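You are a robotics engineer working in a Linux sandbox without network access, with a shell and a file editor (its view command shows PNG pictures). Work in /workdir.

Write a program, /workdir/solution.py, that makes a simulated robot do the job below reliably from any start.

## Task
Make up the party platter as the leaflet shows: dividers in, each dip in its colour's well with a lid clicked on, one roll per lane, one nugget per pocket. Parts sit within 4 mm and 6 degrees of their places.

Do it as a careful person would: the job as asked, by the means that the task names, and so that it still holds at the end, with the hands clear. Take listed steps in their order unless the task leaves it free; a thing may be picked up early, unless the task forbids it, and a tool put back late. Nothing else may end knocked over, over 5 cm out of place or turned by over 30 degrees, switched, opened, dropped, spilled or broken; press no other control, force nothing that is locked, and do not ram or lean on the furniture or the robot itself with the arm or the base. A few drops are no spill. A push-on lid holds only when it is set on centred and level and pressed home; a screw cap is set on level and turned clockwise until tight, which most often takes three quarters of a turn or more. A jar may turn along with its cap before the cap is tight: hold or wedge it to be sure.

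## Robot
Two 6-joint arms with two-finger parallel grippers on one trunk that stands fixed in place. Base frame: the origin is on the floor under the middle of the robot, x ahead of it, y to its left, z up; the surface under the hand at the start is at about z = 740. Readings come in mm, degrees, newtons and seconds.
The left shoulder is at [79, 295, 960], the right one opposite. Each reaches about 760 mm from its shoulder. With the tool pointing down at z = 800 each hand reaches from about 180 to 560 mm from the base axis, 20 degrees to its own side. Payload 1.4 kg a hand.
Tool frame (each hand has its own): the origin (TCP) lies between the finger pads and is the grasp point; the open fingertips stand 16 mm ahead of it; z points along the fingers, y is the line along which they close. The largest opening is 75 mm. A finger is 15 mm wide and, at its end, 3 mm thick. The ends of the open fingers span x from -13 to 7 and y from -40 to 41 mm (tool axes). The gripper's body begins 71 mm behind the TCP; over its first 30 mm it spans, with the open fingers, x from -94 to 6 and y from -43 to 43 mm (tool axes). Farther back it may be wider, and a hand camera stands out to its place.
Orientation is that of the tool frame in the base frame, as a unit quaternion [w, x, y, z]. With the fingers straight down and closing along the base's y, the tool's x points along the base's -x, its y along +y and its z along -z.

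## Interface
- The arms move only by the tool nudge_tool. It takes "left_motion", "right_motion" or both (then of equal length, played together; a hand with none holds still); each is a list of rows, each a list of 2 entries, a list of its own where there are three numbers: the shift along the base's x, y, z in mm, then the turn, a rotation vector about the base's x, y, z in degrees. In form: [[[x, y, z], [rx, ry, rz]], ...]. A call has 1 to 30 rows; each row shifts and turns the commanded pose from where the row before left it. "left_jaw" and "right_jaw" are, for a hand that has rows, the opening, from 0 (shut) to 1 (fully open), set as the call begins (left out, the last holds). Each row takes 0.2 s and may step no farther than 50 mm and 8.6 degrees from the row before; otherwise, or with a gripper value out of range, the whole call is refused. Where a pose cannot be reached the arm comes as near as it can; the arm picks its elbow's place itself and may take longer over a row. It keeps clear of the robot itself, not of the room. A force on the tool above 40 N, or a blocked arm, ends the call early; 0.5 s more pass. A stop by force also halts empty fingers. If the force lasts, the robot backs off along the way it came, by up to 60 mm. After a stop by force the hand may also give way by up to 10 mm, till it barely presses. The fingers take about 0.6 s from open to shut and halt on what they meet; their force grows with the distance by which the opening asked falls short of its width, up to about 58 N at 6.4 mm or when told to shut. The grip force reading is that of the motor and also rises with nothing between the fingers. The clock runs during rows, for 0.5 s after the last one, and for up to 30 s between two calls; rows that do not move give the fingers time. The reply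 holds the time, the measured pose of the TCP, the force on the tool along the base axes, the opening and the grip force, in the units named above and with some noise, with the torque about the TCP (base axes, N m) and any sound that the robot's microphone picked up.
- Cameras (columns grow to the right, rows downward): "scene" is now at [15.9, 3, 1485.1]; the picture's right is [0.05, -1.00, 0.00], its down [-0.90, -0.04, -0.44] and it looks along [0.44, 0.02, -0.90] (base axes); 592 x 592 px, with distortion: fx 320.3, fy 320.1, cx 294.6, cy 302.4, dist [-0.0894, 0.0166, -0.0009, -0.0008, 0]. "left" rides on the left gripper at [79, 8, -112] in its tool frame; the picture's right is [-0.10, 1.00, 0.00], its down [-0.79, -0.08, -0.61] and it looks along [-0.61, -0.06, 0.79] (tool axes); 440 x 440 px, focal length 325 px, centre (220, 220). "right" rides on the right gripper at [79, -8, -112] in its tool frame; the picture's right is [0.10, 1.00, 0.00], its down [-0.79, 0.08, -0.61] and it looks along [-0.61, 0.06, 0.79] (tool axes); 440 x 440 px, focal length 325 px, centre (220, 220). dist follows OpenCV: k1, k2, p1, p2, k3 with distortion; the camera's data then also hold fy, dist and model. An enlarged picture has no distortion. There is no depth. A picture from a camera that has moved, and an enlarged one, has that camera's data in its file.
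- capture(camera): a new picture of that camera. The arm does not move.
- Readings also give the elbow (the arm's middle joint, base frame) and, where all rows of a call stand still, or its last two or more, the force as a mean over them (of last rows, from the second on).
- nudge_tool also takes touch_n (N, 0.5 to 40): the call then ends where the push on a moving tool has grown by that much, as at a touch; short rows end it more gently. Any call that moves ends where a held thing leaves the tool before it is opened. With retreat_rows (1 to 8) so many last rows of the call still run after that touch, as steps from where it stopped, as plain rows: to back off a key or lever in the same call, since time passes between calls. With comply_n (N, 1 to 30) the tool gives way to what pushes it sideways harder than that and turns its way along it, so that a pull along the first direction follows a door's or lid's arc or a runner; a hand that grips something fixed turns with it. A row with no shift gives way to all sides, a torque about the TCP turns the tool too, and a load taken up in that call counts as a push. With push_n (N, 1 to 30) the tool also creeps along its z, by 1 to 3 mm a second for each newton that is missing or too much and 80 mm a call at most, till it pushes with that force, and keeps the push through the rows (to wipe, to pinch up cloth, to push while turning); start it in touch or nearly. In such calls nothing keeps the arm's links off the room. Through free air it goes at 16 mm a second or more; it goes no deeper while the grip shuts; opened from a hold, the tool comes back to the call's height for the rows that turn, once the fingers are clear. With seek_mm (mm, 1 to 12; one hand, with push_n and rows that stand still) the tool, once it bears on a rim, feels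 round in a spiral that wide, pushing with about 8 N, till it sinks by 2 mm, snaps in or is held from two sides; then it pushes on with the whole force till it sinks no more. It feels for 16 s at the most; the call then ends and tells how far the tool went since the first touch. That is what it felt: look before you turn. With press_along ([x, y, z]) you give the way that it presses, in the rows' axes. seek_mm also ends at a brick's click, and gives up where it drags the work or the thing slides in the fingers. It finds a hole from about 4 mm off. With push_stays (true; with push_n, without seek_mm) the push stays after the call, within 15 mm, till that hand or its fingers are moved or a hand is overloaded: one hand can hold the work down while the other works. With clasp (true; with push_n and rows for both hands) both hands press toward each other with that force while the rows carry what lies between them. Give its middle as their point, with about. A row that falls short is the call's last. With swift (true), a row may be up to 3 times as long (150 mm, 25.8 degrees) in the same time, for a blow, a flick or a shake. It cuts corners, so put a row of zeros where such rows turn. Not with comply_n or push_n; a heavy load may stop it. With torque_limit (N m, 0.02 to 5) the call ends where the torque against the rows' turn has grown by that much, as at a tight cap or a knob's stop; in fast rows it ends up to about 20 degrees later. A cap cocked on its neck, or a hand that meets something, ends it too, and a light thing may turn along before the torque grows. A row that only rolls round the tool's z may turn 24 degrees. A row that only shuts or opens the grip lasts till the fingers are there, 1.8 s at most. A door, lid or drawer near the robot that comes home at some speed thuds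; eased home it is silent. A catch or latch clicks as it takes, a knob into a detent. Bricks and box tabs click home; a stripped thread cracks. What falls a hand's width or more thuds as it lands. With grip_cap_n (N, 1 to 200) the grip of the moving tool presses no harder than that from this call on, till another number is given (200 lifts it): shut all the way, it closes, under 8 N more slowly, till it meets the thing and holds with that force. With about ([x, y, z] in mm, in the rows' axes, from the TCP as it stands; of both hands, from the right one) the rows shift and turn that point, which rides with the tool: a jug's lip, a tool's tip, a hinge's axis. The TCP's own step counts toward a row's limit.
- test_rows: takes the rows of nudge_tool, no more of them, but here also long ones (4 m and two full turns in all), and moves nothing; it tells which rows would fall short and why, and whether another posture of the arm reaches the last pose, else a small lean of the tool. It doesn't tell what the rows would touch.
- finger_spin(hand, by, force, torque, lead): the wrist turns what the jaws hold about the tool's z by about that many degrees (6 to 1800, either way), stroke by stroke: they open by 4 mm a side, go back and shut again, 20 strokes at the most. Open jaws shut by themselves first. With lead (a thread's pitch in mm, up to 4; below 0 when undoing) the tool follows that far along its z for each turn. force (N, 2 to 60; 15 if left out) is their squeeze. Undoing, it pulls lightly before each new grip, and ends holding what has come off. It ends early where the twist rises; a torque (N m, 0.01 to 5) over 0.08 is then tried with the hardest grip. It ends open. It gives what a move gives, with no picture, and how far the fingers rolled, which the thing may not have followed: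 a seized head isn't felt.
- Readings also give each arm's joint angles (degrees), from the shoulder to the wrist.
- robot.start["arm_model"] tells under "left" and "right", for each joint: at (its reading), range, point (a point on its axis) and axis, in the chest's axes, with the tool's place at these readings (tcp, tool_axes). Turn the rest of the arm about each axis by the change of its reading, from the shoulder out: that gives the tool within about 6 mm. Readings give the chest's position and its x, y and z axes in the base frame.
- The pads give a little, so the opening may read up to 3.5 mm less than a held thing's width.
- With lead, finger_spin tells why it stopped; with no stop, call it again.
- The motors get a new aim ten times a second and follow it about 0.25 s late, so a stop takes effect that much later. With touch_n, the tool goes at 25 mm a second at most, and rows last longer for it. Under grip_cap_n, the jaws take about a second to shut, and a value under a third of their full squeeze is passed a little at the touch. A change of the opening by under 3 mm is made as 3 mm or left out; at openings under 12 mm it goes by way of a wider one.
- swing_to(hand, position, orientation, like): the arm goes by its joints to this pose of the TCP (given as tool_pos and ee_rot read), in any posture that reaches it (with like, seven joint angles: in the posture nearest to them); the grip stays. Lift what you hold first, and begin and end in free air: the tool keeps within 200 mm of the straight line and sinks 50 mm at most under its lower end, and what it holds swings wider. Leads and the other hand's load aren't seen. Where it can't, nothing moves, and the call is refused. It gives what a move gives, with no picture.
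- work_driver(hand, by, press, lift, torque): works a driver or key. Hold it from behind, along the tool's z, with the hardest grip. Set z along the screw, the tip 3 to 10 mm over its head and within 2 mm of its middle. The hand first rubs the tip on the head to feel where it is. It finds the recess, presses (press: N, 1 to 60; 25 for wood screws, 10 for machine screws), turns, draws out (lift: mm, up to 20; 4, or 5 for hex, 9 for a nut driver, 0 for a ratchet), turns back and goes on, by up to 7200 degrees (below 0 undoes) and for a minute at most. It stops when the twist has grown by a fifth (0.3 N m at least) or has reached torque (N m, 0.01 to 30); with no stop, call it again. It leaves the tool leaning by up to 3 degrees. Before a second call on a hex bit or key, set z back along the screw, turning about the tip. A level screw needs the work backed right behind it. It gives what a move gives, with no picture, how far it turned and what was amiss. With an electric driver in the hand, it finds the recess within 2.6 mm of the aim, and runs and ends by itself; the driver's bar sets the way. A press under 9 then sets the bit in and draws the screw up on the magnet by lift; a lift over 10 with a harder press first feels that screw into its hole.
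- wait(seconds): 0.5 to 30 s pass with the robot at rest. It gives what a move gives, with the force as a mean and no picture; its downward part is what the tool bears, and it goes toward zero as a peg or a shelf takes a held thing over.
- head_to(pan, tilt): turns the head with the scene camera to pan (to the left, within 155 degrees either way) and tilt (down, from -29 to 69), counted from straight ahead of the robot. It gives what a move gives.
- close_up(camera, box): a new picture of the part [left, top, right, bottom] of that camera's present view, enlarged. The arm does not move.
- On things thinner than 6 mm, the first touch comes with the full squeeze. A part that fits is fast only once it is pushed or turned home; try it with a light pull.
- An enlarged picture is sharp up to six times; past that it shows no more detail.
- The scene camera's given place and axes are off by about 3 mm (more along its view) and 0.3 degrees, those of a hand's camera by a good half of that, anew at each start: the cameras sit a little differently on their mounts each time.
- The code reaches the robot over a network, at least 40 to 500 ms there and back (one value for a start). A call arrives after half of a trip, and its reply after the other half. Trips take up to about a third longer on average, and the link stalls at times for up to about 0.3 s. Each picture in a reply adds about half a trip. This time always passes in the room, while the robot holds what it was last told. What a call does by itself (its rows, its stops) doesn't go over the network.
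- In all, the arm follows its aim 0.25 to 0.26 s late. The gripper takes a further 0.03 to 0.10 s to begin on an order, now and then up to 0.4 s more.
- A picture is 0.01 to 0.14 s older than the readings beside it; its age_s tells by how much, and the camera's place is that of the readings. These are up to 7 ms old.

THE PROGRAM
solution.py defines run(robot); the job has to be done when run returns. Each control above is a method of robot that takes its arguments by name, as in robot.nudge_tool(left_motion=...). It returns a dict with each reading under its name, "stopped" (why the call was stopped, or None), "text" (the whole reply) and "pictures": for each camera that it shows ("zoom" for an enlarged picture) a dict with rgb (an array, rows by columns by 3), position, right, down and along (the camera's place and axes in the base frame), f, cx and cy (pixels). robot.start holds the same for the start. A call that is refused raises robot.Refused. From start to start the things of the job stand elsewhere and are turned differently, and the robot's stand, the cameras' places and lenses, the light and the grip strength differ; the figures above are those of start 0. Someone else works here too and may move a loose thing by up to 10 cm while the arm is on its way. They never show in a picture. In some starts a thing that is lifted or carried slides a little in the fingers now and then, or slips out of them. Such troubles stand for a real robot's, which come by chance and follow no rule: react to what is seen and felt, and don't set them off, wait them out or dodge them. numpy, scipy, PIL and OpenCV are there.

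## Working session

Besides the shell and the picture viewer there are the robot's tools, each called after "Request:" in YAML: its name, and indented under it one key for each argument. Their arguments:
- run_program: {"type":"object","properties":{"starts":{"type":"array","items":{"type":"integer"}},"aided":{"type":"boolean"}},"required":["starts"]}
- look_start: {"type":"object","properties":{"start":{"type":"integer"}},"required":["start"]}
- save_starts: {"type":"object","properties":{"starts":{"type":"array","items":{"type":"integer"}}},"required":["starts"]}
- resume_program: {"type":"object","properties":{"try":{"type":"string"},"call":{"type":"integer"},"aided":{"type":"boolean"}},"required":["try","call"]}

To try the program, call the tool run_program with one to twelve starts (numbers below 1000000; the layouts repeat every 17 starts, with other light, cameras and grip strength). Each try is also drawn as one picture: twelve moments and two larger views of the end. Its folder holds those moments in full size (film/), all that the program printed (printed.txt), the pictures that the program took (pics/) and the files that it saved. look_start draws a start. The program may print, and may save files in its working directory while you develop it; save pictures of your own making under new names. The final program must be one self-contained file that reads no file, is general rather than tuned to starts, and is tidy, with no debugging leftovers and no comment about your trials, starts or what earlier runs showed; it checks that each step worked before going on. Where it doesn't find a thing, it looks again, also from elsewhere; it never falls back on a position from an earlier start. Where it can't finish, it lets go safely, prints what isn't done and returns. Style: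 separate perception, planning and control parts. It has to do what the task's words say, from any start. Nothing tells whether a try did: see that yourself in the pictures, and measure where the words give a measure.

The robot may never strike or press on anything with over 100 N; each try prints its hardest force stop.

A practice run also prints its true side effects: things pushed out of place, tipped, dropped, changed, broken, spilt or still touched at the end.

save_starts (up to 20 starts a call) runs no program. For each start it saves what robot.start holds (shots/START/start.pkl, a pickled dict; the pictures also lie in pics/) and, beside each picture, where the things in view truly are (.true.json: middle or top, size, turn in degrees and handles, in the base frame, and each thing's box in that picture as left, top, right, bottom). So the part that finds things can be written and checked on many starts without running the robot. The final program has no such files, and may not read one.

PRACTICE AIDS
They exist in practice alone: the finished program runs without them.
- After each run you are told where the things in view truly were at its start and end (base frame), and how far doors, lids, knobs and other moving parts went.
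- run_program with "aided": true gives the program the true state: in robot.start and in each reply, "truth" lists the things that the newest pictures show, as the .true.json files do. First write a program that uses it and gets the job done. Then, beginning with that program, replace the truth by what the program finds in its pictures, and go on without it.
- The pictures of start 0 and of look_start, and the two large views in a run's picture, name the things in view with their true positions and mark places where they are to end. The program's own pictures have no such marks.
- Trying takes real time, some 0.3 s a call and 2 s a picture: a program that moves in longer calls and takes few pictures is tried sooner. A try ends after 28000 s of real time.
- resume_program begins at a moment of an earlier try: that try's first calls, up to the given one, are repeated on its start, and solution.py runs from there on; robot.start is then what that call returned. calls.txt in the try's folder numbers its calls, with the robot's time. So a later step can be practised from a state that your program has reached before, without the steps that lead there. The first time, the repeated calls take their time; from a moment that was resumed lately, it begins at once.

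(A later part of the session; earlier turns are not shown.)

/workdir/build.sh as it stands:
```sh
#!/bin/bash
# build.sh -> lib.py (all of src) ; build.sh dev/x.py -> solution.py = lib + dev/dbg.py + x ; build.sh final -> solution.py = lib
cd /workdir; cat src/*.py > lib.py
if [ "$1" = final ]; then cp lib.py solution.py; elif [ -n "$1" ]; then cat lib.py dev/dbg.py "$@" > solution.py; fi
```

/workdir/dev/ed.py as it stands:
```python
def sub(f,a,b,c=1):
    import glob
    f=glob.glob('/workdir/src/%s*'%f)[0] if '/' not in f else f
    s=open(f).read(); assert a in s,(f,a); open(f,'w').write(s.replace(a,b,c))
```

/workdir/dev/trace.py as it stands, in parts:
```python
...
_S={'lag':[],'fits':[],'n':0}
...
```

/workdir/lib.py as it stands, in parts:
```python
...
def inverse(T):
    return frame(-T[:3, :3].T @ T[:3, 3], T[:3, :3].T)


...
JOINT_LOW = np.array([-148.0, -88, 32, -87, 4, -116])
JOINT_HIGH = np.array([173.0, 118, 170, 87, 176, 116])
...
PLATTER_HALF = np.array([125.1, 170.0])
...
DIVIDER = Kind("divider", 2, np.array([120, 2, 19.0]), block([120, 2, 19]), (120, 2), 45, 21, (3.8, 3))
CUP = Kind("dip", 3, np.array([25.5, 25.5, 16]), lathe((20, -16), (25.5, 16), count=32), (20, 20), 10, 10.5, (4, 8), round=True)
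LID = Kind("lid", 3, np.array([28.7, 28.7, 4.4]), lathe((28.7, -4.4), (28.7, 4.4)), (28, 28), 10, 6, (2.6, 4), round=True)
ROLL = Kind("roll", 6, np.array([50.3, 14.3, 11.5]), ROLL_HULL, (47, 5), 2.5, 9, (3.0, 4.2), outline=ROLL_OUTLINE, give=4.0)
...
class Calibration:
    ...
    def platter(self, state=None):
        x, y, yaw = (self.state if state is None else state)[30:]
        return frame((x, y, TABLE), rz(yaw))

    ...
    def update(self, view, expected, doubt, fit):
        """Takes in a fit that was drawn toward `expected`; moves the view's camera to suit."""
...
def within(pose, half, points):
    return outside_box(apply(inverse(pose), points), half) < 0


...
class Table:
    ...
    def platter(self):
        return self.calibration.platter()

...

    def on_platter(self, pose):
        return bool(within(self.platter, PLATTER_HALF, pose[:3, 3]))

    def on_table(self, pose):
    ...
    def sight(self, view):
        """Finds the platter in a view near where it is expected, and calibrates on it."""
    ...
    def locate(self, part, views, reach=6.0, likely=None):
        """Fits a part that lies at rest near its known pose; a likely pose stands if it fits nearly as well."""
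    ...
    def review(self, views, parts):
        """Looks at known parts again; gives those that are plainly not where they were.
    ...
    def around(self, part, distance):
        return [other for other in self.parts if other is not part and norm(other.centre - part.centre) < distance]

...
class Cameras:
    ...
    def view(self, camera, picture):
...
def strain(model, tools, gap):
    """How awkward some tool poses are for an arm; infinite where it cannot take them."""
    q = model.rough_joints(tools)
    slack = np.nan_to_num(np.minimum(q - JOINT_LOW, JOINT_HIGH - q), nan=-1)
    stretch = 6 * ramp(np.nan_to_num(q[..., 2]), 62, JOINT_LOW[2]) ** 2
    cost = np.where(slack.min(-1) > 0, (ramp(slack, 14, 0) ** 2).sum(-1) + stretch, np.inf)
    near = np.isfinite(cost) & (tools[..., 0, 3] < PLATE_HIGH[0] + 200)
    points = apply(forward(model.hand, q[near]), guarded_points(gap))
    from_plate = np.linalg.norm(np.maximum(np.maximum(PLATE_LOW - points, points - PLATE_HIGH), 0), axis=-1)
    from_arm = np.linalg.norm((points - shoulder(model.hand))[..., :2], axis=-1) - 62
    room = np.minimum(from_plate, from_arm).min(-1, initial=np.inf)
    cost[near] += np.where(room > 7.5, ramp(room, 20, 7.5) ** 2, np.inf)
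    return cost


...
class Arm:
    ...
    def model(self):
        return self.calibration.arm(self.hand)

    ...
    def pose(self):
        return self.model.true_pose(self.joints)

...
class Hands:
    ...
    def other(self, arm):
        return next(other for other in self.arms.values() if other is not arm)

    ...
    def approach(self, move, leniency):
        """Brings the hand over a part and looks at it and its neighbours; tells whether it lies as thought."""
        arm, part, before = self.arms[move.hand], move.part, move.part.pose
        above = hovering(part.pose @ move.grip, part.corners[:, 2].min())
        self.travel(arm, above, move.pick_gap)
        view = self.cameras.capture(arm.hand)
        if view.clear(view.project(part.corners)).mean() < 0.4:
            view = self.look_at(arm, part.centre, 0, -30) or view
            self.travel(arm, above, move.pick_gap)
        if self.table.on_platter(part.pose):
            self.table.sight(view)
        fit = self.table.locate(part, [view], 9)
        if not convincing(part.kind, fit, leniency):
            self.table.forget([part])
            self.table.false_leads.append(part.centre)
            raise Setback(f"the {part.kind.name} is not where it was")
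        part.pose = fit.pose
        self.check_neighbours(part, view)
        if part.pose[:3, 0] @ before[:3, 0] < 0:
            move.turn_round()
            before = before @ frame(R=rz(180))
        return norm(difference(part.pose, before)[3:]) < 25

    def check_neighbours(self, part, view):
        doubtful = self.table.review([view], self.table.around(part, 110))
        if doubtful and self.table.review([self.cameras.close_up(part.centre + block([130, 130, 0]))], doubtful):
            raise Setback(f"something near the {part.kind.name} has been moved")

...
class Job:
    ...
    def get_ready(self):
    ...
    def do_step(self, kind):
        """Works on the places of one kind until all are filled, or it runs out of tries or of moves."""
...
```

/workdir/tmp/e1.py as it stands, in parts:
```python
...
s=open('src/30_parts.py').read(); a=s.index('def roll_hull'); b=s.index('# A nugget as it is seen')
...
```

```bash
cd /workdir && cat src/75* src/20*
```

```text
# ======================================================================================
# Planning: grips and moves
# ======================================================================================

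class Grips:
    """The ways to hold a kind of part: tool poses in the part's frame, with a cost and a width each.

    The tool's axis passes through the part at a level above its middle and some way along it,
    and the fingertips reach a depth beyond that point. Fingers that lean by more than is safe tend to slip off.
    """

    def __init__(self, kind, levels, depths, yaws, tilts, leans=(0,), alongs=(0,), best_tilt=0, safe_lean=90):
        yaw, tilt, lean, along, level, depth = combinations(yaws, tilts, leans, alongs, levels, depths)
        R = pointing(yaw, tilt, lean)
        self.tools = frame(np.c_[along, 0 * along, level] + R[:, :, 2] * (depth - FINGER_TIP)[:, None], R)
        self.widths = np.ptp(R[:, :, 1] @ kind.hull.T, axis=1)
        skew = 0 if kind.round else abs(wrap(yaw, 180))
        self.costs = (((tilt - best_tilt) / 25) ** 2 + (lean / 11) ** 2 + (along / (0.35 * kind.half[0])) ** 2
                      + 3 * (1 - depth / depths[0]) ** 2 + level - levels[0]
                      + np.interp(skew, (0, 65, 90), (0, 9, 8)) + 10 * (abs(lean) > safe_lean))


class Rakes:
    """The ways to draw a part along: tool poses in its frame at which the shut fingers slant down over its edge."""
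    STANDOFF = 6.5

    def __init__(self, kind, yaws, leans=(40, 46, 51, 56), overlaps=range(22, 6, -3), pulls=(60, 36)):
        yaw, tilt, lean, side, overlap, pull = combinations(yaws, range(-45, 46, 15), leans, (-1, 1), overlaps, pulls)
        R = pointing(yaw, tilt, lean * side)
        back = R[:, :, 1] * side[:, None]
        way, edge = -unit(back * [1, 1, 0]), kind.hull[(back @ kind.hull.T).argmax(1)]
        touch = way * (way * edge).sum(1, keepdims=True) + UP * edge
        self.tools = frame(touch + back * self.STANDOFF + R[:, :, 2] * (overlap - FINGER_TIP)[:, None], R)
        self.pulls = way * pull[:, None]
        self.costs = (tilt / 30) ** 2 + abs(lean - leans[0]) / 16 + (overlaps[0] - overlap) / 3 + (pulls[0] - pull) / 10


ALL_ROUND = range(0, 360, 15)
RAKES = {ROLL: Rakes(ROLL, (0, 180)), NUGGET: Rakes(NUGGET, ALL_ROUND)}
LYING_CUP_GRIPS = Grips(CUP, (13,), (11, 8), (90, 270), range(-115, 126, 5))
UPTURNED_CUP_GRIPS = Grips(CUP, (0,), (11, 8), (90, 270), range(115, 246, 5), best_tilt=180)
ROLL_NUDGES = Rakes(ROLL, (0, 180), range(20, -36, -4), range(9, -6, -1), (26,))
GRIPS = {
    DIVIDER: Grips(DIVIDER, (9,), (10, 6), (0, 180), range(-20, 41, 5), alongs=range(-60, 61, 15), best_tilt=15),
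    CUP: Grips(CUP, (13,), (11, 8), ALL_ROUND, range(-20, 46, 5)),
    LID: Grips(LID, (1.5,), (4, 3, 2), ALL_ROUND, range(-20, 36, 5)),
    ROLL: Grips(ROLL, (0,), (7, 5, 3, 1), (0, 180), range(-30, 41, 10), range(-42, 43, 6), range(-30, 31, 15)),
    NUGGET: Grips(NUGGET, (0, 3), (7, 5, 3, 0, -3), ALL_ROUND, (*range(-30, 31, 10), 36, 42, 46, 49, 52),
                  (-20, -14, -7, 0, 7, 14, 20), safe_lean=10),
}

# Each: how much wider than the part the fingers open, the margins beside and under them, and what that costs.
PICK_OPENINGS = ((15, 4, 1.8, 0.0), (9, 2, 1.8, 0.7), (5.5, 1, 0.5, 2.5), (6, 1, -1, 8.0))
RELEASE_OPENINGS = ((9, 3, 2.2, 0.0), (5.5, 2, 2.2, 0.3), (5, 1, 1, 1.8))
STAYING_SHUT = ((0, 4, 3, 0.0), (0, 1, 1, 4.0))


def grips_for(kind, pose):
    if fallen(kind, pose):
        return UPTURNED_CUP_GRIPS if upturned(pose) else LYING_CUP_GRIPS
    return GRIPS[kind]


def like_turns(kind):
    """Turns after which a part fills the same spot."""
    return range(0, 360, 30 if kind.round else 180)


def pick_openings(kind):
    """The fingers shut step by step; on a soft part, a step is to end just after they have met it.

    They also meet it more gently after a longer run-up.
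    """
    if not kind.give:
        return PICK_OPENINGS
    return [(JAW_STEP * round(wider / JAW_STEP) + 0.6, margin, headroom, 1.8 * price)
            for wider, margin, headroom, price in PICK_OPENINGS]


@dataclass
class Move:
    """One pick and place, or one pull with shut fingers."""
    part: Part
    hand: str
    grip: np.ndarray           # the tool in the part's frame
    width: float               # of the part between the fingers; none for a pull
    pick_gap: float
    release_gap: float
    goal: np.ndarray           # where the part is let go
    cost: float
    place: Place = None        # none for a stop on the way
    dip: float = 0.0           # by how much the fingers sink during a pull

    def rate(self, model, room, pose, openings):
        (cost,), (gap,) = rate_grips(model, room, self.part.kind, pose, self.grip[None], np.array([self.width]), openings)
        return cost, gap

    def turn_round(self):
        """Leaves the hand's way as it is for a part that turns out to lie the other way round."""
        self.grip, self.goal = frame(R=rz(180)) @ self.grip, self.goal @ frame(R=rz(180))


def cheapest(moves):
    return min(filter(None, moves), key=lambda move: move.cost, default=None)


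def rate_grips(model, room, kind, pose, grips, widths, openings):
    """For some grips on a part at a pose: what it costs to use each, and how wide to open."""
    if not len(grips):
        return widths, widths
    tools, foot = pose @ grips, apply(pose, kind.hull)[..., 2].min()
    above = hovering(tools, foot)
    between = [shifted(tools, (above - tools)[:, :3, 3] * share) for share in (0.3, 0.6)]
    effort = strain(model, tools, widths.max() + 6)
    for stop in (above, *between):
        able = np.isfinite(effort)
        effort[able] = np.maximum(effort[able], strain(model, stop[able], widths.max() + 6))
    costs, gaps = np.full(len(tools), np.inf), np.zeros(len(tools))
    for width, (wider, margin, headroom, price) in itertools.product(np.unique(widths.round()), openings):
        left = np.flatnonzero(np.isfinite(effort) & np.isinf(costs) & (widths.round() == width))
        limits = (14, FULL_GAP) if wider else (0, 0)
        points = hand_points(width, np.clip(width + wider, *limits))
        for stop in (tools, *between):
            left = left[room.clearance(stop[left], points, margin) > headroom]
        costs[left], gaps[left] = effort[left] + price, np.clip(widths[left] + wider, *limits)
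    return costs, gaps


class Planner:
    """Chooses the next move toward filling some places."""
    EASY, AWKWARD, RELAY = 5.0, 8.0, 2.0
    TIERS = 0, 1, 2.5, 5, 8, 12, np.inf

    def __init__(self, table, setbacks=0):
        self.table, self.setbacks = table, setbacks
        self.models = {hand: table.calibration.arm(hand) for hand in SIDE}
        self.rooms, self.known_picks = {}, {}

    def room(self, part):
        if part not in self.rooms:
            self.rooms[part] = Room(self.table, without=part)
        return self.rooms[part]

    def varied(self, costs):
        """After setbacks, other ways get their turn."""
        return costs + np.random.default_rng(int(2 * self.setbacks)).random(len(costs)) * min(0.5 * self.setbacks, 4)

    def picks(self, part, pose, hand, tier):
        """The grips of one range of cost that take a part at a pose, with their costs and openings."""
        key = part, pose.tobytes(), hand, tier
        if key not in self.known_picks:
            grips = grips_for(part.kind, pose)
            own = self.varied(grips.costs)
            chosen = np.flatnonzero((own >= tier[0]) & (own < tier[1]))
            costs, gaps = rate_grips(self.models[hand], self.room(part), part.kind, pose,
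                                     grips.tools[chosen], grips.widths[chosen], pick_openings(part.kind))
            self.known_picks[key] = chosen, costs + own[chosen], gaps
        return self.known_picks[key]

    def direct(self, part, start, goal, limit=np.inf):
        """The best single move that takes a part from one pose to another for less than a limit."""
        kind, grips, room, best = part.kind, grips_for(part.kind, start), self.room(part), None
        for tier, (hand, model) in itertools.product(zip(self.TIERS, self.TIERS[1:]), self.models.items()):
            if tier[0] >= limit:
                break
            chosen, pick_costs, pick_gaps = self.picks(part, start, hand, tier)
            for turn, drop in itertools.product(like_turns(kind), (0, 1.5, 3) if kind.food else (0,)):
                able = np.flatnonzero(pick_costs < limit)
                end = shifted(turned(goal, turn), UP * drop)
                tools, widths = grips.tools[chosen[able]], grips.widths[chosen[able]]
                costs, gaps = rate_grips(model, room, kind, end, tools, widths, RELEASE_OPENINGS)
                costs += pick_costs[able] + 0.3 * drop + abs(wrap(heading(end) - heading(start))) / 200
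                if costs.min(initial=np.inf) < limit:
                    k, limit = costs.argmin(), costs.min()
                    best = Move(part, hand, tools[k], widths[k], pick_gaps[able[k]], gaps[k], end, limit)
        return best

    def stops(self, part):
        """Free, level spots on the boards where a part can be put down on its way, the handiest first."""
        table, kind, room = self.table, part.kind, self.room(part)
        x, y, yaw = combinations(range(250, 480, 25), range(-450, 460, 25), (0, 90))
        spots = frame(np.c_[x, y, 0 * x + TABLE + BOARD + kind.half[2]], table.platter[:3, :3] @ rz(yaw))
        under = apply(spots, surface(-kind.half * [1, 1, 0], kind.half * [1, 1, 0], 8))
        level = (room.height(under, 14) < TABLE + BOARD + 1) & (room.height(under, 0) > TABLE + BOARD - 1)
        spots = spots[level.all(1) & (np.linalg.norm(spots[:, :3, 3] - part.centre, axis=1) > 30)]
        order = np.linalg.norm(spots[:, :2, 3] - (330, np.sign(part.centre[1]) * 230), axis=1).argsort()
        return list(spots[order[:15:3]]) if kind is not DIVIDER else []

    def relay(self, part, place, limit):
        """The first of several moves that take a part to a place, with the cost of them all."""
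        table, goal, best = self.table, self.table.goal(place), None
        pockets = [table.goal(other) for other in table.places_of(part.kind)
                   if part.kind is NUGGET and other is not place and not table.blocker(other)]
        for stop in pockets + self.stops(part):
            first = self.direct(part, part.pose, stop, limit - self.RELAY)
            if first:
                second = self.direct(part, stop, goal, limit - self.RELAY - first.cost)
                first.cost += self.RELAY + (second.cost if second else 40 + norm(stop[:3, 3] - goal[:3, 3]) / 50)
                if first.cost < limit:
                    best, limit = first, first.cost
        return best

    def awkward(self, part):
        """Whether a part lies where no hand gets a sound grip on it."""
        tiers = [tier for tier in zip(self.TIERS, self.TIERS[1:]) if tier[0] < self.AWKWARD]
        return not any((self.picks(part, part.pose, hand, tier)[1] < self.AWKWARD).any() for tier in tiers for hand in SIDE)

    def pull(self, part, grips, pulls, own_costs, dip=0.0):
        """The best of some pulls on a part with shut fingers; those toward where the hands work well come first."""
        room, half, moves = self.room(part), part.kind.half, []
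        swept = apply(part.pose, surface(-half, half, 10)) + pulls[:, None] * np.linspace(0.25, 1, 4)[:, None, None, None]
        free = room.height(swept, 2).max((0, 2)) < self.table.ground(part.corners).max() + 2
        stages = [inverse(part.pose) @ shifted(part.pose @ grips, (pulls - UP * dip) * share) for share in (0, 0.35, 1)]
        for hand, model in self.models.items():
            handy = unit((shoulder(hand) + [300, 0, 0] - part.centre) * [1, 1, 0])
            costs = np.where(free, self.varied(own_costs) + 10 * (1 - unit(pulls) @ handy), np.inf)
            for tools in stages:
                able = np.isfinite(costs)
                costs[able] += rate_grips(model, room, part.kind, part.pose, tools[able], 0 * costs[able], STAYING_SHUT)[0]
            k = costs.argmin()
            if np.isfinite(costs[k]):
                moves.append(Move(part, hand, grips[k], 0, 0, 0, shifted(part.pose, pulls[k]), costs[k], dip=dip))
        return cheapest(moves)

    def rake(self, part):
        """A pull that draws a piece of food along."""
        rakes = RAKES[part.kind]
        return self.pull(part, rakes.tools, rakes.pulls @ part.pose[:3, :3].T * [1, 1, 0], rakes.costs)

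    def nudge(self, roll):
        """A short pull that draws a roll away from the edge of a board, and its raised flank down."""
        away = ROLL_NUDGES.pulls[:, 1] * self.table.board_beside(ROLL, roll.pose) < 0
        pulls = ROLL_NUDGES.pulls @ roll.pose[:3, :3].T * [1, 1, 0]
        return self.pull(roll, ROLL_NUDGES.tools[away], pulls[away], ROLL_NUDGES.costs[away], dip=9)

    def topple(self, part):
        """A pull that lays a nugget flat that stands on its edge."""
        way = unit(part.pose[:3, 2] * [-1, -1, 0])
        R = pointing(*combinations(ALL_ROUND, range(-30, 51, 10), (-20, 0, 20)))
        tools = frame(part.centre + 6 * UP - 22 * way - R[:, :, 2] * FINGER_TIP, R)
        costs = 20 * (1 + R[:, 2, 2]) + np.where(R[:, :, 2] @ way < -0.4, np.inf, 0)
        return self.pull(part, inverse(part.pose) @ tools, np.tile(26 * way, (len(R), 1)), costs)

    def aside(self, part, tip=0.0):
        """The best move that lays a part down on a free spot, tipped by some angle."""
        heights = np.array([UP, rx(tip)[2]]) @ part.kind.hull.T
        best, tipped = None, frame(UP * (heights[0].min() - heights[1].min()), rx(tip))
        for stop in self.stops(part):
            best = self.direct(part, part.pose, stop @ tipped, best.cost if best else np.inf) or best
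        return best

    def stand_up(self, cup):
        """A move that rights a fallen cup; let go at a slant, it rocks upright. Failing that, one that brings it nearer."""
        return cheapest(self.aside(cup, tip) for tip in (0, 17, 34)) or self.aside(cup, CUP_ON_SIDE)

    def turn_over(self, cup):
        """A move that lays an upturned cup on its side, taking it from whichever side there is room."""
        for _ in range(12):
            move = cheapest(self.aside(cup, tip) for tip in (CUP_ON_SIDE, 100, 115))
            if move:
                return move
            cup.pose = turned(cup.pose, 75)

    def fill(self, place):
        table, best = self.table, None
        blocker = table.blocker(place)
        if blocker and not table.suits(blocker, place):
            return self.aside(blocker)
        kept = [table.occupant(other) for other in table.places[:table.places.index(place)]]
        parts = [blocker] if blocker else [part for part in table.parts if table.suits(part, place) and part not in kept]
        for part in sorted(parts, key=table.settled):
            if not (best and table.settled(part) and best.cost < self.EASY):
                best = self.direct(part, part.pose, table.goal(place), best.cost if best else np.inf) or best
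        if best:
            best.place = place
        for part in parts if not best or best.cost > self.EASY else ():
            best = self.relay(part, place, best.cost if best else np.inf) or best
        for part in [best.part] if best else parts:
            if part.kind is NUGGET and slant(part.pose) > ON_EDGE:
                best = self.topple(part) or best
            elif fallen(part.kind, part.pose):
                best = (self.turn_over if upturned(part.pose) else self.stand_up)(part) or best
            elif table.board_beside(part.kind, part.pose):
                best = self.nudge(part) or self.aside(part) or best
            elif part.kind in RAKES and not table.on_platter(part.pose) and self.awkward(part):
                best = self.rake(part) or best
        return best

    def still_reachable(self, move, goal):
        """Whether a move's grip can put its part down at a pose."""
        return np.isfinite(move.rate(self.models[move.hand], self.room(move.part), goal, RELEASE_OPENINGS)[0])

    def refuge(self, move, held):
        """A free spot on which a part can be put down as it has come to lie in the hand."""
        move = replace(move, grip=inverse(held))
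        spots = (turned(stop, turn) for stop in self.stops(move.part) for turn in like_turns(move.part.kind))
        return next((spot for spot in spots if self.still_reachable(move, spot)), None)

    def still_possible(self, move):
        """Whether a move's grip suits its part as now seen; sets the opening anew."""
        openings = pick_openings(move.part.kind) if move.width else STAYING_SHUT
        cost, move.pick_gap = move.rate(self.models[move.hand], self.room(move.part), move.part.pose, openings)
        return np.isfinite(cost)

    def press(self, lid):
        """The hand and the tool pose that put shut fingertips on the middle of a lid."""
        R = pointing(*combinations(ALL_ROUND, range(-20, 36, 5)))
        lowest = np.c_[np.clip(-R[:, 2, 0] * 30, -4, 5), 0 * R[:, 2, 0], 0 * R[:, 2, 0] + FINGER_TIP]
        tools = frame(lid.centre + UP * LID.half[2] - (R @ lowest[..., None])[..., 0], R)
        costs = {hand: strain(model, tools, 0) + strain(model, hovering(tools, lid.centre[2]), 0) + 10 * (1 + R[:, 2, 2])
                 for hand, model in self.models.items()}
        hand = min(costs, key=lambda hand: costs[hand].min())
        return hand, tools[costs[hand].argmin()]

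    def next_move(self, places):
        return next(filter(None, map(self.fill, places)), None)


# ======================================================================================
# The robot's build
# ======================================================================================

SIDE = {"left": -1, "right": 1}
JOINT_LOW = np.array([-148.0, -88, 32, -87, 4, -116])
JOINT_HIGH = np.array([173.0, 118, 170, 87, 176, 116])
UPPER_ARM, FOREARM, WRIST_LINK = 264.0, np.array([-60.0, 0, 245]), 74.0
WRIST_TO_TCP = np.array([44.0, 0, 166.25])
FULL_GAP = 75.0
FINGER_TIP = 16.0
PAD_GIVE = 1.0
JAW_STEP = 3.0                 # the least by which the opening changes

# A finger as the hand's camera sees it; y counts outward from the pad.
FINGER_OUTLINE = np.array([[5.5, 0.6, 15.6], [8.8, 1.7, 11.3], [8.5, 4.4, -4.6], [8.3, 12.8, -29.7],
                           [9.4, 22, -53], [8.2, 24, -64.8], [-60, 3, -70], [-41.2, 2, -25.2],
                           [-15.5, 0.7, 2.4], [-6.8, 0.8, 14]])
PLATE_LOW, PLATE_HIGH = np.array([-110.0, -430, 796]), np.array([160.0, 430, 857])   # the arms stand on it


def shoulder(hand):
    return np.array([60.0, -300.0 * SIDE[hand], 960.0])


def pointing(yaw=0.0, tilt=0.0, lean=0.0):
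    """Fingers down, tilted away from the camera's side and leaning along the closing line."""
    return rz(yaw) @ rx(lean) @ ry(180 - tilt)


def camera_mount(hand):
    s = -SIDE[hand]
    axes = np.array([[-0.0975 * s, 0.9952, 0], [-0.7872, -0.077 * s, -0.6119], [-0.609, -0.0598 * s, 0.7909]])
    return frame([79, 7.7 * s, -112.5], rot(rotvec(axes.T)))


def chain(hand, q):
    """The joints' origins from the shoulder to the wrist, and the tool's pose."""
    s, q = SIDE[hand], np.moveaxis(q, -1, 0)
    R = rz(s * q[0])
    points = [shoulder(hand) + R @ [20, 0, 0]]
    for angle, link in zip(q[1:4], (UPPER_ARM * UP, FOREARM, WRIST_LINK * UP)):
        R = R @ ry(angle)
        points.append(points[-1] + R @ link)
    R = R @ rx(s * (q[4] - 90)) @ rz(s * q[5])
    return np.array(points), frame(points[-1] + R @ WRIST_TO_TCP, R)


def forward(hand, q):
    return chain(hand, q)[1]


def solve_joints(hand, T):
    """Joint angles for one tool pose or a stack of them; NaN where the arm is too short."""
    s = SIDE[hand]
    R = T[..., :3, :3]
    w = T[..., :3, 3] - R @ WRIST_TO_TCP - shoulder(hand)
    azimuth = np.arctan2(w[..., 1], w[..., 0])
    c, n = np.cos(azimuth)[..., None], np.sin(azimuth)[..., None]
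    ahead, across = c * R[..., 0, :] + n * R[..., 1, :], c * R[..., 1, :] - n * R[..., 0, :]
    pitch = np.arctan2(ahead[..., 2], R[..., 2, 2]) % (2 * np.pi)
    r = np.hypot(w[..., 0], w[..., 1]) - 20 - WRIST_LINK * np.sin(pitch)
    z = w[..., 2] - WRIST_LINK * np.cos(pitch)
    length = norm(FOREARM)
    cosine = (r * r + z * z - UPPER_ARM ** 2 - length ** 2) / (2 * UPPER_ARM * length)
    bend = np.arccos(np.where(abs(cosine) <= 1, cosine, np.nan))
    q2 = np.arctan2(r, z) - np.arctan2(length * np.sin(bend), UPPER_ARM + length * np.cos(bend))
    q3 = bend + np.arctan2(-FOREARM[0], FOREARM[2])
    q5 = np.pi / 2 - s * np.arcsin(np.clip(across[..., 2], -1, 1))
    q6 = s * np.arctan2(across[..., 0], across[..., 1])
    return np.stack([s * azimuth, q2, q3, pitch - q2 - q3, q5, q6], -1) / DEG


def droop(hand, q):
    """How far the hand's weight bends each joint beyond its reading."""
    points, tool = chain(hand, q)
    weight_at = points[-1] + tool[:3, :3] @ [5, 0, 55]
    levers = (weight_at - points[:3]) @ rz(SIDE[hand] * q[0])[:, 0]
    return np.r_[0, levers * [0.0017, -0.0023, 0.0097] + [-0.14, 0.89, -0.17], 0, 0]


class ArmModel:
    """Links an arm's readings to its true pose, given its twelve errors.

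    These are an offset on each joint, a shift of the arm as a whole and a shift of its camera.
    The readings are trimmed so that the joints' offsets do not move the tool straight ahead of
    the shoulder.
    """
    DOUBT = [0.3] * 3 + [2.1] * 3 + [0.7] * 3 + [1.4] * 3

    def __init__(self, hand, errors):
        self.hand, self.offsets = hand, errors[:6]
        ahead = frame(shoulder(hand) + [340, 0, -160], pointing())
        trim = ahead[:3, 3] - forward(hand, solve_joints(hand, ahead) + self.offsets)[:3, 3]
        root = shoulder(hand) + trim + errors[6:9] + [0.1, 0.5 * SIDE[hand], -2.9]
        self.base = frame(root, ry(-1.0)) @ frame(-shoulder(hand))
        self.mount = shifted(camera_mount(hand), errors[9:])

    def true_pose(self, read):
        q = read + self.offsets
        return self.base @ forward(self.hand, q + droop(self.hand, q))

    def rough_pose(self, q):
        return self.base @ forward(self.hand, q + self.offsets)

    def rough_joints(self, true):
        """The readings at a true pose, but for the droop."""
        return solve_joints(self.hand, inverse(self.base) @ true) - self.offsets

    def joints(self, true):
        q = self.rough_joints(true)
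        if np.isnan(q).any():
            return q
        bent = q + self.offsets
        return q - droop(self.hand, bent - droop(self.hand, bent))
```

```bash
cd /workdir && cat src/50* && cat dev/x12.py dev/trace.py dev/t16.py
```

```text
# ======================================================================================
# Perception: the platter, and the calibration of arms and cameras on it
# ======================================================================================

def redness_of_light(view):
    """The red channel, in which all three wells' rings stand out from the black platter."""
    return smooth(view.rgb[..., 0], 0.7)


def darkness(view):
    return -smooth(view.rgb.max(2), 0.7)


def colourfulness(view):
    rgb = smooth(view.rgb, 0.8)
    return (rgb.max(2) - rgb.min(2)) / (rgb.max(2) + 25)


def platter_lines():
    """Points and outward directions of the rings, the rim, the low walls and the ends of the lanes' ribs."""
    ring = circle(36)
    rings = [(np.r_[well, RING_TOP] + ring * radius, ring * side)
             for well in WELLS for radius, side in ((RING_OUTER, 1), (RING_INNER, -1))]

    def line(a, b, z, count, outward):
        return np.linspace(np.r_[a, z], np.r_[b, z], count), np.tile(outward, (count, 1))

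    (hx, hy), (px, py) = PLATTER_HALF, POCKET_HALF
    rim = [line((s * hx, 15 - hy), (s * hx, hy - 15), RIM_TOP, 31, (s, 0, 0)) for s in (-1, 1)]
    rim += [line((15 - hx, s * hy), (hx - 15, s * hy), RIM_TOP, 23, (0, s, 0)) for s in (-1, 1)]
    walls = [line((k * LANE_PITCH, RIB_SPAN[0] + 6), (k * LANE_PITCH, RIB_SPAN[1] - 6), RIB_TOP, 10, (1, 0, 0))
             for k in range(-2, 3)]
    for (x, y), s in itertools.product(POCKETS, (-1, 1)):
        walls.append(line((x + s * px, y - 18), (x + s * px, y + 18), RIB_TOP, 5, (1, 0, 0)))
        walls += [line((x + s * 15, y + t * py), (x + s * 26, y + t * py), RIB_TOP, 2, (0, 1, 0)) for t in (-1, 1)]
    ends = [line((-2 * LANE_PITCH, y), (2 * LANE_PITCH, y), RIB_TOP, 5, (0, s, 0)) for y, s in zip(RIB_SPAN, (-1, 1))]
    return [tuple(np.vstack(part).astype(float) for part in zip(*group)) for group in (rings, rim, walls, ends)]


PLATTER_LINES = platter_lines()


def platter_edges(view, pose, covered, walls):
    found = []
    for group, (points, outward) in zip(("rings", "rim", "walls", "ends"), PLATTER_LINES):
        points, outward = apply(pose, points), outward @ pose[:3, :3].T
        m = across(view, points, np.cross(pose[:3, 2], outward), outward)
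        if group == "rings":
            found.append(Edges(points, m, redness_of_light, 6))
        elif group == "rim":
            against_ground = ((view.eye - points) * outward).sum(1) < -10
            found.append(Edges(points[against_ground], m[against_ground], darkness, 8))
        elif walls and group == "ends":
            found.append(Edges(points, m, redness_of_light, 3))
        elif walls:
            width = 1.6 * (m * outward).sum(1) * view.focal[0] / np.maximum(view.local(points)[:, 2], 20)
            found.append(Edges(points, m, redness_of_light, 3, width))
    return [(view, edges, covered) for edges in found]


def fit_platter(view, expected, doubt, covered=None, start=None, wide=False):
    if wide:
        start = fit_pose(lambda T: platter_edges(view, T, covered, False), expected, doubt, (7, 7, 4), 1.0, start).pose
    return fit_pose(lambda T: platter_edges(view, T, covered, True), expected, doubt, (3, 2, 1.2), 0.5, start)


def align_rings(view, expected):
    """Slides and turns the three rings over the picture; for a camera that is not yet calibrated."""
    colour = smooth(np.clip((view.layer(colourfulness) - 0.25) * 5, 0, 1), 2.5) * (view.covered == 0)
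    ring = circle(16)
    bands = [(view.project(apply(expected, np.vstack([np.r_[well, RING_TOP - 2] + ring * radius for well in WELLS]))),
              weight) for radius, weight in ((28, 1.0), (12, -0.6), (44, -0.6))]
    middle = bands[0][0].mean(0)
    slides = ground_grid((-66, -66), (67, 67), 0, 3)[..., :2].reshape(-1, 1, 2)
    best = []
    for angle, zoom in itertools.product(range(-9, 10, 3), (0.92, 1, 1.08)):
        M = rz(angle)[:2, :2] * zoom
        score = sum(weight * sample(colour, (uv - middle) @ M.T + middle + slides).sum(1) for uv, weight in bands)
        best.append((score.max(), angle, zoom, *slides[score.argmax(), 0]))
    _, angle, zoom, *slide = max(best)
    depth = view.local(expected[:3, 3])[2]
    here = view.local(expected[:3, 3]) + np.r_[np.array(slide) * depth / view.focal, 0]
    return frame(apply(view.pose, here / zoom), rot(unit(expected[:3, 3] - view.eye) * angle) @ expected[:3, :3])


def search_platter(view):
    """The pose of the dark tray in a picture of the whole table."""
    def bands(points):
        outside = outside_box(points, PLATTER_HALF)
        return (outside > 2) & (outside < 12), (outside < 0) & (outside > -14)

    grid = ground_grid((100, -500), (850, 500), TABLE + RIM_TOP - 4, 2.5)
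    light = np.log(10 - view.layer(darkness))
    (_, pose), = search_shape(view, light, grid, bands, 230, np.arange(-50, 50, 2.0))
    return shifted(pose, UP * (4 - RIM_TOP))


class Calibration:
    """A Kalman filter over the scene camera's error, both arms' errors and the platter's pose.

    Every sight of the platter narrows them down.
    """
    SLICES = {"scene": slice(0, 6), "left": slice(6, 18), "right": slice(18, 30), "platter": slice(30, 33)}
    UNMODELLED = {"scene": spread(0.1, 0.01), "left": spread(0.6, 0.16), "right": spread(0.6, 0.16)}

    def __init__(self):
        self.state = np.zeros(33)
        self.covariance = np.diag(np.array([3.0] * 3 + [0.25] * 3 + ArmModel.DOUBT * 2 + [1.0] * 3) ** 2)

    def arm(self, hand, state=None):
        return ArmModel(hand, (self.state if state is None else state)[self.SLICES[hand]])

    def camera(self, name, stated, state=None):
        """Where a camera truly is, given its pose as stated."""
        if name == "scene":
            return changed(stated, (self.state if state is None else state)[:6])
        arm = self.arm(name, state)
        return arm.true_pose(solve_joints(name, stated @ inverse(camera_mount(name)))) @ arm.mount

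    def platter(self, state=None):
        x, y, yaw = (self.state if state is None else state)[30:]
        return frame((x, y, TABLE), rz(yaw))

    def loosen_platter(self, shift, turn, pose=None):
        if pose is not None:
            self.state[30:] = pose[0, 3], pose[1, 3], heading(pose)
        self.covariance[30:, 30:] += np.diag([shift ** 2, shift ** 2, turn ** 2])

    def linearised(self, view, relative, state):
        def miss(x):
            return difference(self.camera(view.camera, view.stated, x) @ relative, self.platter(x))

        here, H = miss(state), np.zeros((6, 33))
        for k in np.r_[self.SLICES[view.camera], self.SLICES["platter"]]:
            H[:, k] = (here - miss(state + 0.05 * np.eye(33)[k])) / 0.05
        A = lever(self.platter(state)[:3, 3] - view.eye)
        return here, H, A @ self.UNMODELLED[view.camera] @ A.T

    def doubt(self, view):
        """The covariance of the platter's pose as this view should show it."""
        _, H, unmodelled = self.linearised(view, inverse(view.pose) @ self.platter(), self.state)
        return H @ self.covariance @ H.T + unmodelled

    def update(self, view, expected, doubt, fit):
        """Takes in a fit that was drawn toward `expected`; moves the view's camera to suit."""
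        information = fit.information + np.eye(6) * 1e-4
        pull = np.linalg.solve(information, np.linalg.solve(doubt, difference(fit.pose, expected)))
        relative = inverse(view.pose) @ changed(fit.pose, pull)
        state = self.state
        for _ in range(3):
            miss, H, unmodelled = self.linearised(view, relative, state)
            S = H @ self.covariance @ H.T + unmodelled + np.linalg.inv(information)
            gain = self.covariance @ H.T @ np.linalg.inv(S)
            state = self.state + gain @ (miss + H @ (state - self.state))
        self.state, self.covariance = state, self.covariance - gain @ S @ gain.T
        self.covariance = (self.covariance + self.covariance.T) / 2
        view.pose = self.platter() @ inverse(fit.pose) @ view.pose


def _work(s):
    s.get_ready(); s.steps_behind.add(DIVIDER); s.do_step(CUP)
Job.work=_work
def _rp2(s):
    T=s.table; print('dips',[np.round(T.miss(T.occupant(pl),pl),1).tolist() if T.occupant(pl) else None for pl in T.places_of(CUP)])
Job.report=_rp2
_wrap(Table,'search_fallen',lambda s,v:len(s.parts),lambda o,c,s,v:say(_n(),'fallen',[(p.centre,round(heading(p.pose)),round(slant(p.pose)),round(p.hue)) for p in s.parts[c:]]))

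# ---- development tracing
import time as _t, traceback as _tb
def _desc(m):
    R=m.grip[:3,:3]; lean=np.degrees(np.arcsin(R[2,1])); tilt=np.degrees(np.arctan2(-R[2,0],-R[2,2])); yaw=np.degrees(np.arctan2(-R[0,1],R[1,1]))
    return '%s %s(%d,%d)->(%d,%d)%s c%.1f y%d t%d l%d a%d g%d/%d/%d'%(m.hand[0],m.part.kind.name,*m.part.centre[:2],*m.goal[:2,3],'' if m.place else '*',m.cost,round(yaw),round(tilt),round(lean),m.grip[0,3]*(m.part.kind in(ROLL,DIVIDER)),m.width,m.pick_gap,m.release_gap)
def _wrap(cls,name,before=None,after=None):
    f=getattr(cls,name)
    def g(*a,**k):
        c=before(*a,**k) if before else None
        o=f(*a,**k)
        if after: after(o,c,*a,**k)
        return o
    setattr(cls,name,g)
_S={'lag':[],'fits':[],'n':0}
def _n(): return '#%d'%(len(_S['log'].log)-1)
def _tr(part):
    L=_S['log'].log; tr=next((o['truth'] for _,_,o in L[::-1][:3] if o.get('truth')),None)
    if not tr: return ''
    c=[t for t in tr if part.kind.name in t['name'] and norm(np.array(t['centre'])-part.centre)<25]
    if not c: return ''
    t=min(c,key=lambda t:norm(np.array(t['centre'])-part.centre))
    return 'ERR %s yaw %.0f tilt %s'%(part.centre-t['centre'],0 if part.kind.round else wrap(heading(part.pose)-t['yaw']-90*(part.kind is DIVIDER),180),t['tilt'])
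def _ap(o,c,s,m,*a): say('  seen',_n(),difference(m.part.pose,c),_S['fit'],_tr(m.part))
def _ab(s,m,*a): say(_n(),'t%d'%s.arms[m.hand].reply['t'],'MOVE',_desc(m)); return m.part.pose
_wrap(Hands,'approach',_ab,_ap)
_fp=fit_part
def fit_part(kind,views,expected,doubt,start=None,reach=5.0):
    f=_fp(kind,views,expected,doubt,start,reach); _S['lastfit']=(kind.name,f.matched,f.visible); return f
def _loc(o,c,s,part,views,reach=6,likely=None):
    if reach==9 or _S.get('want') is part: _S['fit']=(o.matched,o.visible)
_wrap(Table,'locate',None,_loc)
def _si(o,c,s,v): say('  sight',_n(),v.camera,o,_S['pf'],difference(v.pose,c)[:3]) if not o or _S.get('v') else None
_pf=fit_platter
def fit_platter(*a,**k): f=_pf(*a,**k); _S['pf']=(f.matched,f.visible); return f
_wrap(Table,'sight',lambda s,v:v.pose,_si)
_wrap(Hands,'weigh_up_load',lambda s,p:s.load.held,lambda o,c,s,p:say('  held',_n(),difference(s.load.held,c),_S['lastfit'],'platter',_S.get('pf'),_tr(s.load.move.part)))
def _cd(s,*a): _S['cd']=len(_S['log'].log)
_wrap(Arm,'come_down',_cd,lambda o,c,s,goal,*a:say('  down',_n(),len(_S['log'].log)-_S['cd'],'miss',difference(s.pose,goal),'' if o else 'JAM'))
_wrap(Arm,'shut',None,lambda o,c,s,force:say('  shut',s.gap,s.reply[s.hand+'_finger_force']))
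_wrap(Arm,'set_gap',None,lambda o,c,s,gap:say('  gap short',_n(),gap,s.gap) if abs(gap-s.gap)>2 else None)
_wrap(Hands,'clear_tips',lambda s,arm,*a:(arm.pose,_n()),lambda o,c,s,arm,*a:say('  tips up',_n(),difference(arm.pose,c[0])[:3]) if _n()!=c[1] else None)
def print(*a,**k):
    import builtins
    if not str(a[0]).startswith('Trying'): builtins.print(*a,**k)
_wrap(Arm,'push_down',lambda s,f,**k:s.pose,lambda o,c,s,f,**k:say('  push',f,s.reply.get('heard'),difference(s.pose,c),s.reply[s.hand+'_contact_force'],s.reply['stopped'] or '',s.reply['text'].split('head pan')[1][20:] if k else ''))
def _cp(o,c,s,m): say('  put',_n(),_S['fit'],difference(m.part.pose,s.table.goal(m.place) if m.place else m.goal)[:3],np.array(s.table.miss(m.part,m.place)) if m.place else '',_tr(m.part)); _S['want']=0
_wrap(Hands,'check_put',lambda s,m:_S.update(want=m.part),_cp)
_wrap(Job,'recover',lambda s,e:say(_n(),'SETBACK',e,_S.get('fit')))
_wrap(Job,'survey',None,lambda o,c,s:say(_n(),'survey',[len(s.table.parts_of(k)) for k,_ in LEAFLET_STEPS]))
_wrap(Hands,'look_at',None,lambda o,c,s,arm,t,*a:say(_n(),'look',arm.hand,t,bool(o)) if not o or _S.get('ready') else None)
def _rd(o,c,s): _S['ready']=1; say('ready',[len(s.table.parts_of(k)) for k,_ in LEAFLET_STEPS],'platter',s.calibration.state[30:],'offsets',s.calibration.state[9:12],s.calibration.state[21:24])
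_wrap(Job,'get_ready',None,_rd)
_wrap(Table,'review',None,lambda o,c,s,v,p:say('  gone',_n(),[(q.kind.name,q.centre) for q in o]) if o else None)
def _fo(o,c,s,path,speed,gap=None,rest=2): _S['lag'].append((s.hand,c[0],np.array(path),s.joints,c[1],s.lead,speed,len(_S['log'].log)-1))
_wrap(Arm,'follow',lambda s,*a,**k:(s.joints,s.lead),_fo)
def _se(o,c,s,*a,**k):
    x={k:v for k,v in s.reply.items() if k.split('_')[0].split()[0] not in('left','right','chest','head','t','text','truth','pictures') and v}
    if x: say('  reply',_n(),x)
_wrap(Arm,'send',None,_se)
def _cv(o,c,s,camera,picture): _S.setdefault('views',[]).append((len(_S['log'].log)-1,camera,s.table.calibration.state.copy(),s.table.calibration.covariance.copy(),[(p.kind.name,p.pose,p.hue) for p in s.table.parts],{h:a.reply for h,a in s.arms.items()}))
_wrap(Cameras,'view',None,_cv)
def _rp(s):
    T=s.table; _S['world']=(T.boards,T.leaflet,T.clips,[p.hue for p in T.places])
    say('END',_n(),'t',s.arms['left'].reply['t'],[(pl.kind.name[0],*np.round(T.miss(T.occupant(pl),pl),1).tolist()) if T.occupant(pl) else None for pl in T.places]); say('platter',s.calibration.state[30:])
_wrap(Job,'report',_rp)
_wrap(Job,'__init__',None,lambda o,c,s,r:_S.update(job=s))
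_run=run
def run(robot):
    robot=_S['log']=Log(robot); t0=_t.time()
    try: _run(robot)
    except Exception: say(_tb.format_exc()); print('CRASH',_tb.format_exc()[-600:])
    finally:
        T=_S['job'].table; say('real %.0f s'%(_t.time()-t0)); robot.save(); _pk.dump({'lag':_S['lag'],'views':_S.get('views'),'world':(T.boards,T.leaflet,T.clips,[p.hue for p in T.places])},open('dev.pkl','wb'))
import glob,re,numpy as np
rows=[]
for f in sorted(glob.glob('/workdir/runs/03[5-9]*/out.txt')+glob.glob('/workdir/runs/04[4-9]*/out.txt')):
    for b in re.split(r'\n(?=#\d+ t\d+ MOVE)',open(f).read()):
        m=re.match(r'#(\d+) t\d+ MOVE . roll\((\d+),(-?\d+)\).* c([\d.]+) y\S+ t(\S+) l(\S+) a(\S+) g(\d+)/(\d+)',b); s=re.search(r'shut ([\d.]+) ([\d.]+)',b)
        if not(m and s): continue
        h=re.search(r'held #\d+ \[(.*?)\]',b); hv=np.array(h.group(1).split(),float) if h else np.zeros(6)
        rows.append((f.split('/')[-2],int(m.group(1)),abs(int(m.group(7))),abs(int(m.group(6))),int(m.group(5)),int(m.group(9)),float(s.group(1)),float(s.group(2)),'left the tool' in b or 'slipped' in b,'missed' in b,hv[4],hv[0]))
print(len(rows))
for lo,hi in ((0,8),(8,22),(22,40)):
    for firm in (0,1):
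        r=[x for x in rows if lo<=x[2]<hi and (x[6]<24.2)==firm]
        if r: print(lo,hi,'firm' if firm else 'soft',len(r),'slips',sum(x[8] for x in r),'force',np.percentile([x[7] for x in r],[0,50,100]),'pitch',np.percentile([abs(x[10]) for x in r],[50,90,100]).round(1))
for x in rows:
    if x[2]>=8 or x[6]<24.2: print(x)
```

```bash
cd /workdir && sed -n 1,60p src/40* && grep -n "SETBACK\|MOVE" runs/044_start200/out.txt | sed -n 1,70p
```

```text
# ======================================================================================
# Perception: pictures and edge fitting
# ======================================================================================

def stated_pose(picture):
    axes = np.column_stack([picture[k] for k in ("right", "down", "along")])
    return frame(picture["position"], rot(rotvec(axes)))


def sample(image, uv):
    uv = (uv - 0.5).astype(np.float32)
    return cv2.remap(image, uv[..., 0], uv[..., 1], cv2.INTER_LINEAR, borderMode=cv2.BORDER_REPLICATE)


def fill(mask, uv, value=1):
    cv2.fillPoly(mask, [np.round((np.clip(uv, -1e5, 1e5) - 0.5) * 4).astype(np.int32)], value, shift=2)


class View:
    """A picture, where its camera stood, and which of its pixels the robot and the leaflet cover."""

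    def __init__(self, picture, pose, camera):
        self.camera, self.pose, self.stated = camera, pose, stated_pose(picture)
        self.rgb = np.asarray(picture["rgb"])[..., :3].astype(np.float32)
        self.focal = np.array([picture["f"], picture.get("fy", picture["f"])])
        self.centre = np.array([picture["cx"], picture["cy"]])
        self.distortion = picture.get("dist")
        self.covered = self.covered_by_robot = np.zeros(self.rgb.shape[:2], np.uint8)
        self.layers = {}

    @property
    def eye(self):
        return self.pose[:3, 3]

    def local(self, points):
        return (np.asarray(points, float) - self.eye) @ self.pose[:3, :3]

    def project(self, points):
        X = self.local(points)
        xy = X[..., :2] / np.maximum(X[..., 2:], 1.0)
        if self.distortion is not None:
            k1, k2, p1, p2 = self.distortion[:4]
            x, y = xy[..., 0], xy[..., 1]
            r = x * x + y * y
            g = 1 + k1 * r + k2 * r * r
            xy = np.stack([x * g + 2 * p1 * x * y + p2 * (r + 2 * x * x),
                           y * g + p1 * (r + 2 * y * y) + 2 * p2 * x * y], -1)
        return xy * self.focal + self.centre

    def scale(self, point):
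        """Pixels per mm at a point."""
        return self.focal[0] / max(self.local(point)[2], 1.0)

    def clear(self, uv, covered=None):
        """Which pixels lie inside the picture and are not covered."""
        covered = self.covered if covered is None else covered
        size = np.array(covered.shape[::-1])
        at = np.clip(uv, 0, size - 1).astype(int)
        return ((uv > 2) & (uv < size - 2)).all(-1) & (covered[at[..., 1], at[..., 0]] == 0)

3:#32 t70 MOVE r divider(382,-362)->(418,64) c0.0 y0 t20 l0 a-2 g4/19/14
10:#66 t136 MOVE r divider(398,-405)->(417,-20) c0.0 y0 t15 l0 a-1 g4/19/14
18:#108 t225 MOVE r dip(316,-211)->(494,22) c1.0 y45 t25 l0 a0 g51/66/60
27:#145 t301 MOVE r dip(484,-272)->(417,21) c0.0 y-60 t0 l0 a0 g50/65/59
34:#170 t352 MOVE r dip(381,-206)->(338,20) c0.0 y0 t0 l0 a0 g51/66/60
42:#199 t408 MOVE r lid(384,-295)->(494,23) c2.1 y15 t25 l0 a0 g56/71/62
52:#236 t464 MOVE r lid(289,-295)->(416,21) c0.2 y-60 t0 l0 a0 g56/71/65
62:#276 t556 MOVE r lid(577,-256)->(338,20) c2.8 y0 t30 l0 a0 g57/66/62
73:#324 t689 MOVE l roll(348,414)->(513,129) c1.0 y0 t0 l0 a0 g28/44/33
80:#348 t737 MOVE l roll(464,417)->(474,128) c1.3 y180 t0 l0 a0 g28/44/33
87:#374 t793 MOVE l roll(290,419)->(434,128) c1.1 y0 t0 l0 a0 g28/44/33
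94:#399 t849 MOVE l roll(406,421)->(395,127) c0.9 y0 t0 l0 a0 g28/44/37
101:#423 t895 MOVE l roll(223,447)->(355,127) c1.1 y0 t0 l0 a0 g28/44/37
109:#449 t945 MOVE l roll(567,485)->(316,126) c8.7 y0 t0 l-12 a30 g28/43/33
113:#463 SETBACK the left arm was stopped: stopped in row 7 (left hand): the held thing left the tool; the commanded pose is now the measured one (106, 107)
116:#469 SETBACK no roll is found that can be put in (94, 117)
118:#472 SETBACK no roll is found that can be put in (94, 117)
120:#475 t991 MOVE l roll(419,208)->(325,350)* c41.0 y0 t0 l-42 a29 g27/33/32
123:#478 t1003 MOVE l roll(438,120)->(434,128) c10.7 y180 t10 l6 a17 g28/34/33
130:#505 t1063 MOVE l roll(423,203)->(316,126) c9.0 y0 t0 l0 a30 g28/35/33
132:#507 SETBACK no roll is found that can be put in (97, 102)
134:#511 t1076 MOVE l nugget(287,270)->(340,-57)* c5.5 y0 t0 l0 a0 g35/50/41
142:#539 t653 MOVE r nugget(340,-56)->(497,-112) c3.9 y0 t10 l0 a0 g35/44/44
149:#564 t1153 MOVE l nugget(406,293)->(419,-113) c3.9 y0 t30 l0 a0 g35/50/44
157:#591 t1209 MOVE r nugget(416,-113)->(418,-113) c1.7 y0 t0 l0 a0 g35/44/44
164:#617 t1272 MOVE l nugget(348,283)->(340,-114) c2.2 y180 t20 l0 a0 g35/50/44
172:#646 t1382 MOVE l nugget(524,388)->(495,-53) c4.3 y180 t30 l0 a0 g35/50/44
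180:#672 t1438 MOVE l nugget(215,320)->(417,-55) c3.7 y180 t10 l-7 a0 g36/51/41
188:#701 t1326 MOVE r nugget(419,-56)->(417,-55) c1.7 y180 t0 l0 a0 g35/44/44
196:#729 t1506 MOVE l nugget(596,341)->(339,-56) c4.3 y0 t0 l-7 a0 g35/50/40
205:#761 t1562 MOVE r nugget(493,-53)->(495,-54) c4.6 y180 t10 l7 a0 g35/44/40
213:#791 SETBACK no roll is found that can be put in (70, 70)
215:#794 SETBACK no roll is found that can be put in (70, 70)
217:#797 SETBACK no roll is found that can be put in (70, 70)
219:#800 SETBACK no roll is found that can be put in (70, 70)
221:#803 t1622 MOVE l roll(418,208)->(325,250)* c40.7 y0 t0 l-42 a29 g27/33/32
224:#806 t1694 MOVE l roll(437,121)->(434,128) c9.7 y180 t0 l-6 a-14 g28/34/33
231:#833 t1753 MOVE l roll(424,201)->(315,126) c8.9 y0 t20 l0 a-20 g28/35/33
233:#835 t1759 MOVE l roll(420,209)->(325,250)* c33.0 y0 t0 l-36 a0 g27/34/33
235:#837 t1764 MOVE l roll(475,119)->(473,129) c6.6 y180 t0 l6 a0 g28/34/33
242:#861 t1810 MOVE l roll(395,121)->(394,127) c6.1 y180 t0 l0 a0 g28/35/33
249:#887 SETBACK no roll is found that can be put in (112, 124)
251:#891 SETBACK no roll is found that can be put in (112, 124)
```

```bash
cd /workdir && cat dev/ed.py && python3 - <<'E'
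import sys; sys.path[:0]=['dev']
from ed import *
sub('60','''    def on_platter(self, pose):
        return bool(within(self.platter, PLATTER_HALF, pose[:3, 3]))
''','''    def on_platter(self, pose, margin=0.0):
        return bool(within(self.platter, PLATTER_HALF + margin, pose[:3, 3]))
''')
sub('85','''        if self.table.on_platter(part.pose):
            self.table.sight(view)
        fit = self.table.locate(part, [view], 9)
''','''        if self.table.on_platter(part.pose, 40):
            self.table.sight(view)
        fit = self.table.locate(part, [view], 9)
''')
sub('85','''        doubtful = self.table.review([view], self.table.around(part, 110))
''','''        near = [other for other in self.table.around(part, 110) if view.sighted or not self.table.on_platter(other.pose)]
        doubtful = self.table.review([view], near)
''')
sub('40','''        self.layers = {}

    @property
    def eye''','''        self.layers = {}
        self.sighted = False       # whether its pose has been set by the platter in it

    @property
    def eye''')
sub('50','''        view.pose = self.platter() @ inverse(fit.pose) @ view.pose
''','''        view.pose, view.sighted = self.platter() @ inverse(fit.pose) @ view.pose, True
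''')
sub('70','''    slack = np.nan_to_num(np.minimum(q - JOINT_LOW, JOINT_HIGH - q), nan=-1)
''','''    low, high = JOINT_LOW + np.maximum(-model.offsets - 1, 0), JOINT_HIGH - np.maximum(model.offsets - 1, 0)
    slack = np.nan_to_num(np.minimum(q - low, high - q), nan=-1)
''')
E
cat > dev/x13.py <<'E'

def _work(s):
    s.get_ready(); s.steps_behind.update((DIVIDER,CUP,LID)); s.do_step(ROLL)
Job.work=_work
_S['v']=1
E
./build.sh dev/trace.py dev/x13.py; python3 -c "import solution"; ls dev/p*.py; head -30 dev/p9.py
```

```text
def sub(f,a,b,c=1):
    import glob
    f=glob.glob('/workdir/src/%s*'%f)[0] if '/' not in f else f
    s=open(f).read(); assert a in s,(f,a); open(f,'w').write(s.replace(a,b,c))
dev/p1.py
dev/p2.py
dev/p3.py
dev/p4.py
dev/p5.py
dev/p6.py
dev/p7.py
dev/p8.py
dev/p9.py
from r import *
R=Run('026_starta'); ims=[]
tr=[t for t in R.log[703][2]['truth'] if 'nugget' in t['name'] and t['centre'][0]>600]
for n in sorted(k for k in R.views if 28<k<52 or 700<k<760 or k in(805,833,947,969,991,1013,1037,1063)):
    T,v,arms=R.at(n); T.parts=[p for p in T.parts if p.centre[0]<600 or p.kind is not NUGGET]; s=''
    if not any(v.clear(v.project(np.array(t['centre']))[None]).any() for t in tr): continue
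    T.search(NUGGET,[v])
    for p in T.parts_of(NUGGET):
        if p.centre[0]>600:
            t=min(tr,key=lambda t:norm(p.centre-t['centre'])); f=T.locate(p,[v],9); s+=' | %s sl%.0f %d/%d'%((p.centre-t['centre']).round(1),slant(p.pose),f.matched,f.visible)
            if n in(703,947,1037,706): ims.append(crop(v,p.centre,part_edges(v,NUGGET,p.pose),T.hiding(v,p),50,250))
    print(n,v.camera,s)
mont(ims,len(ims),'a')
```

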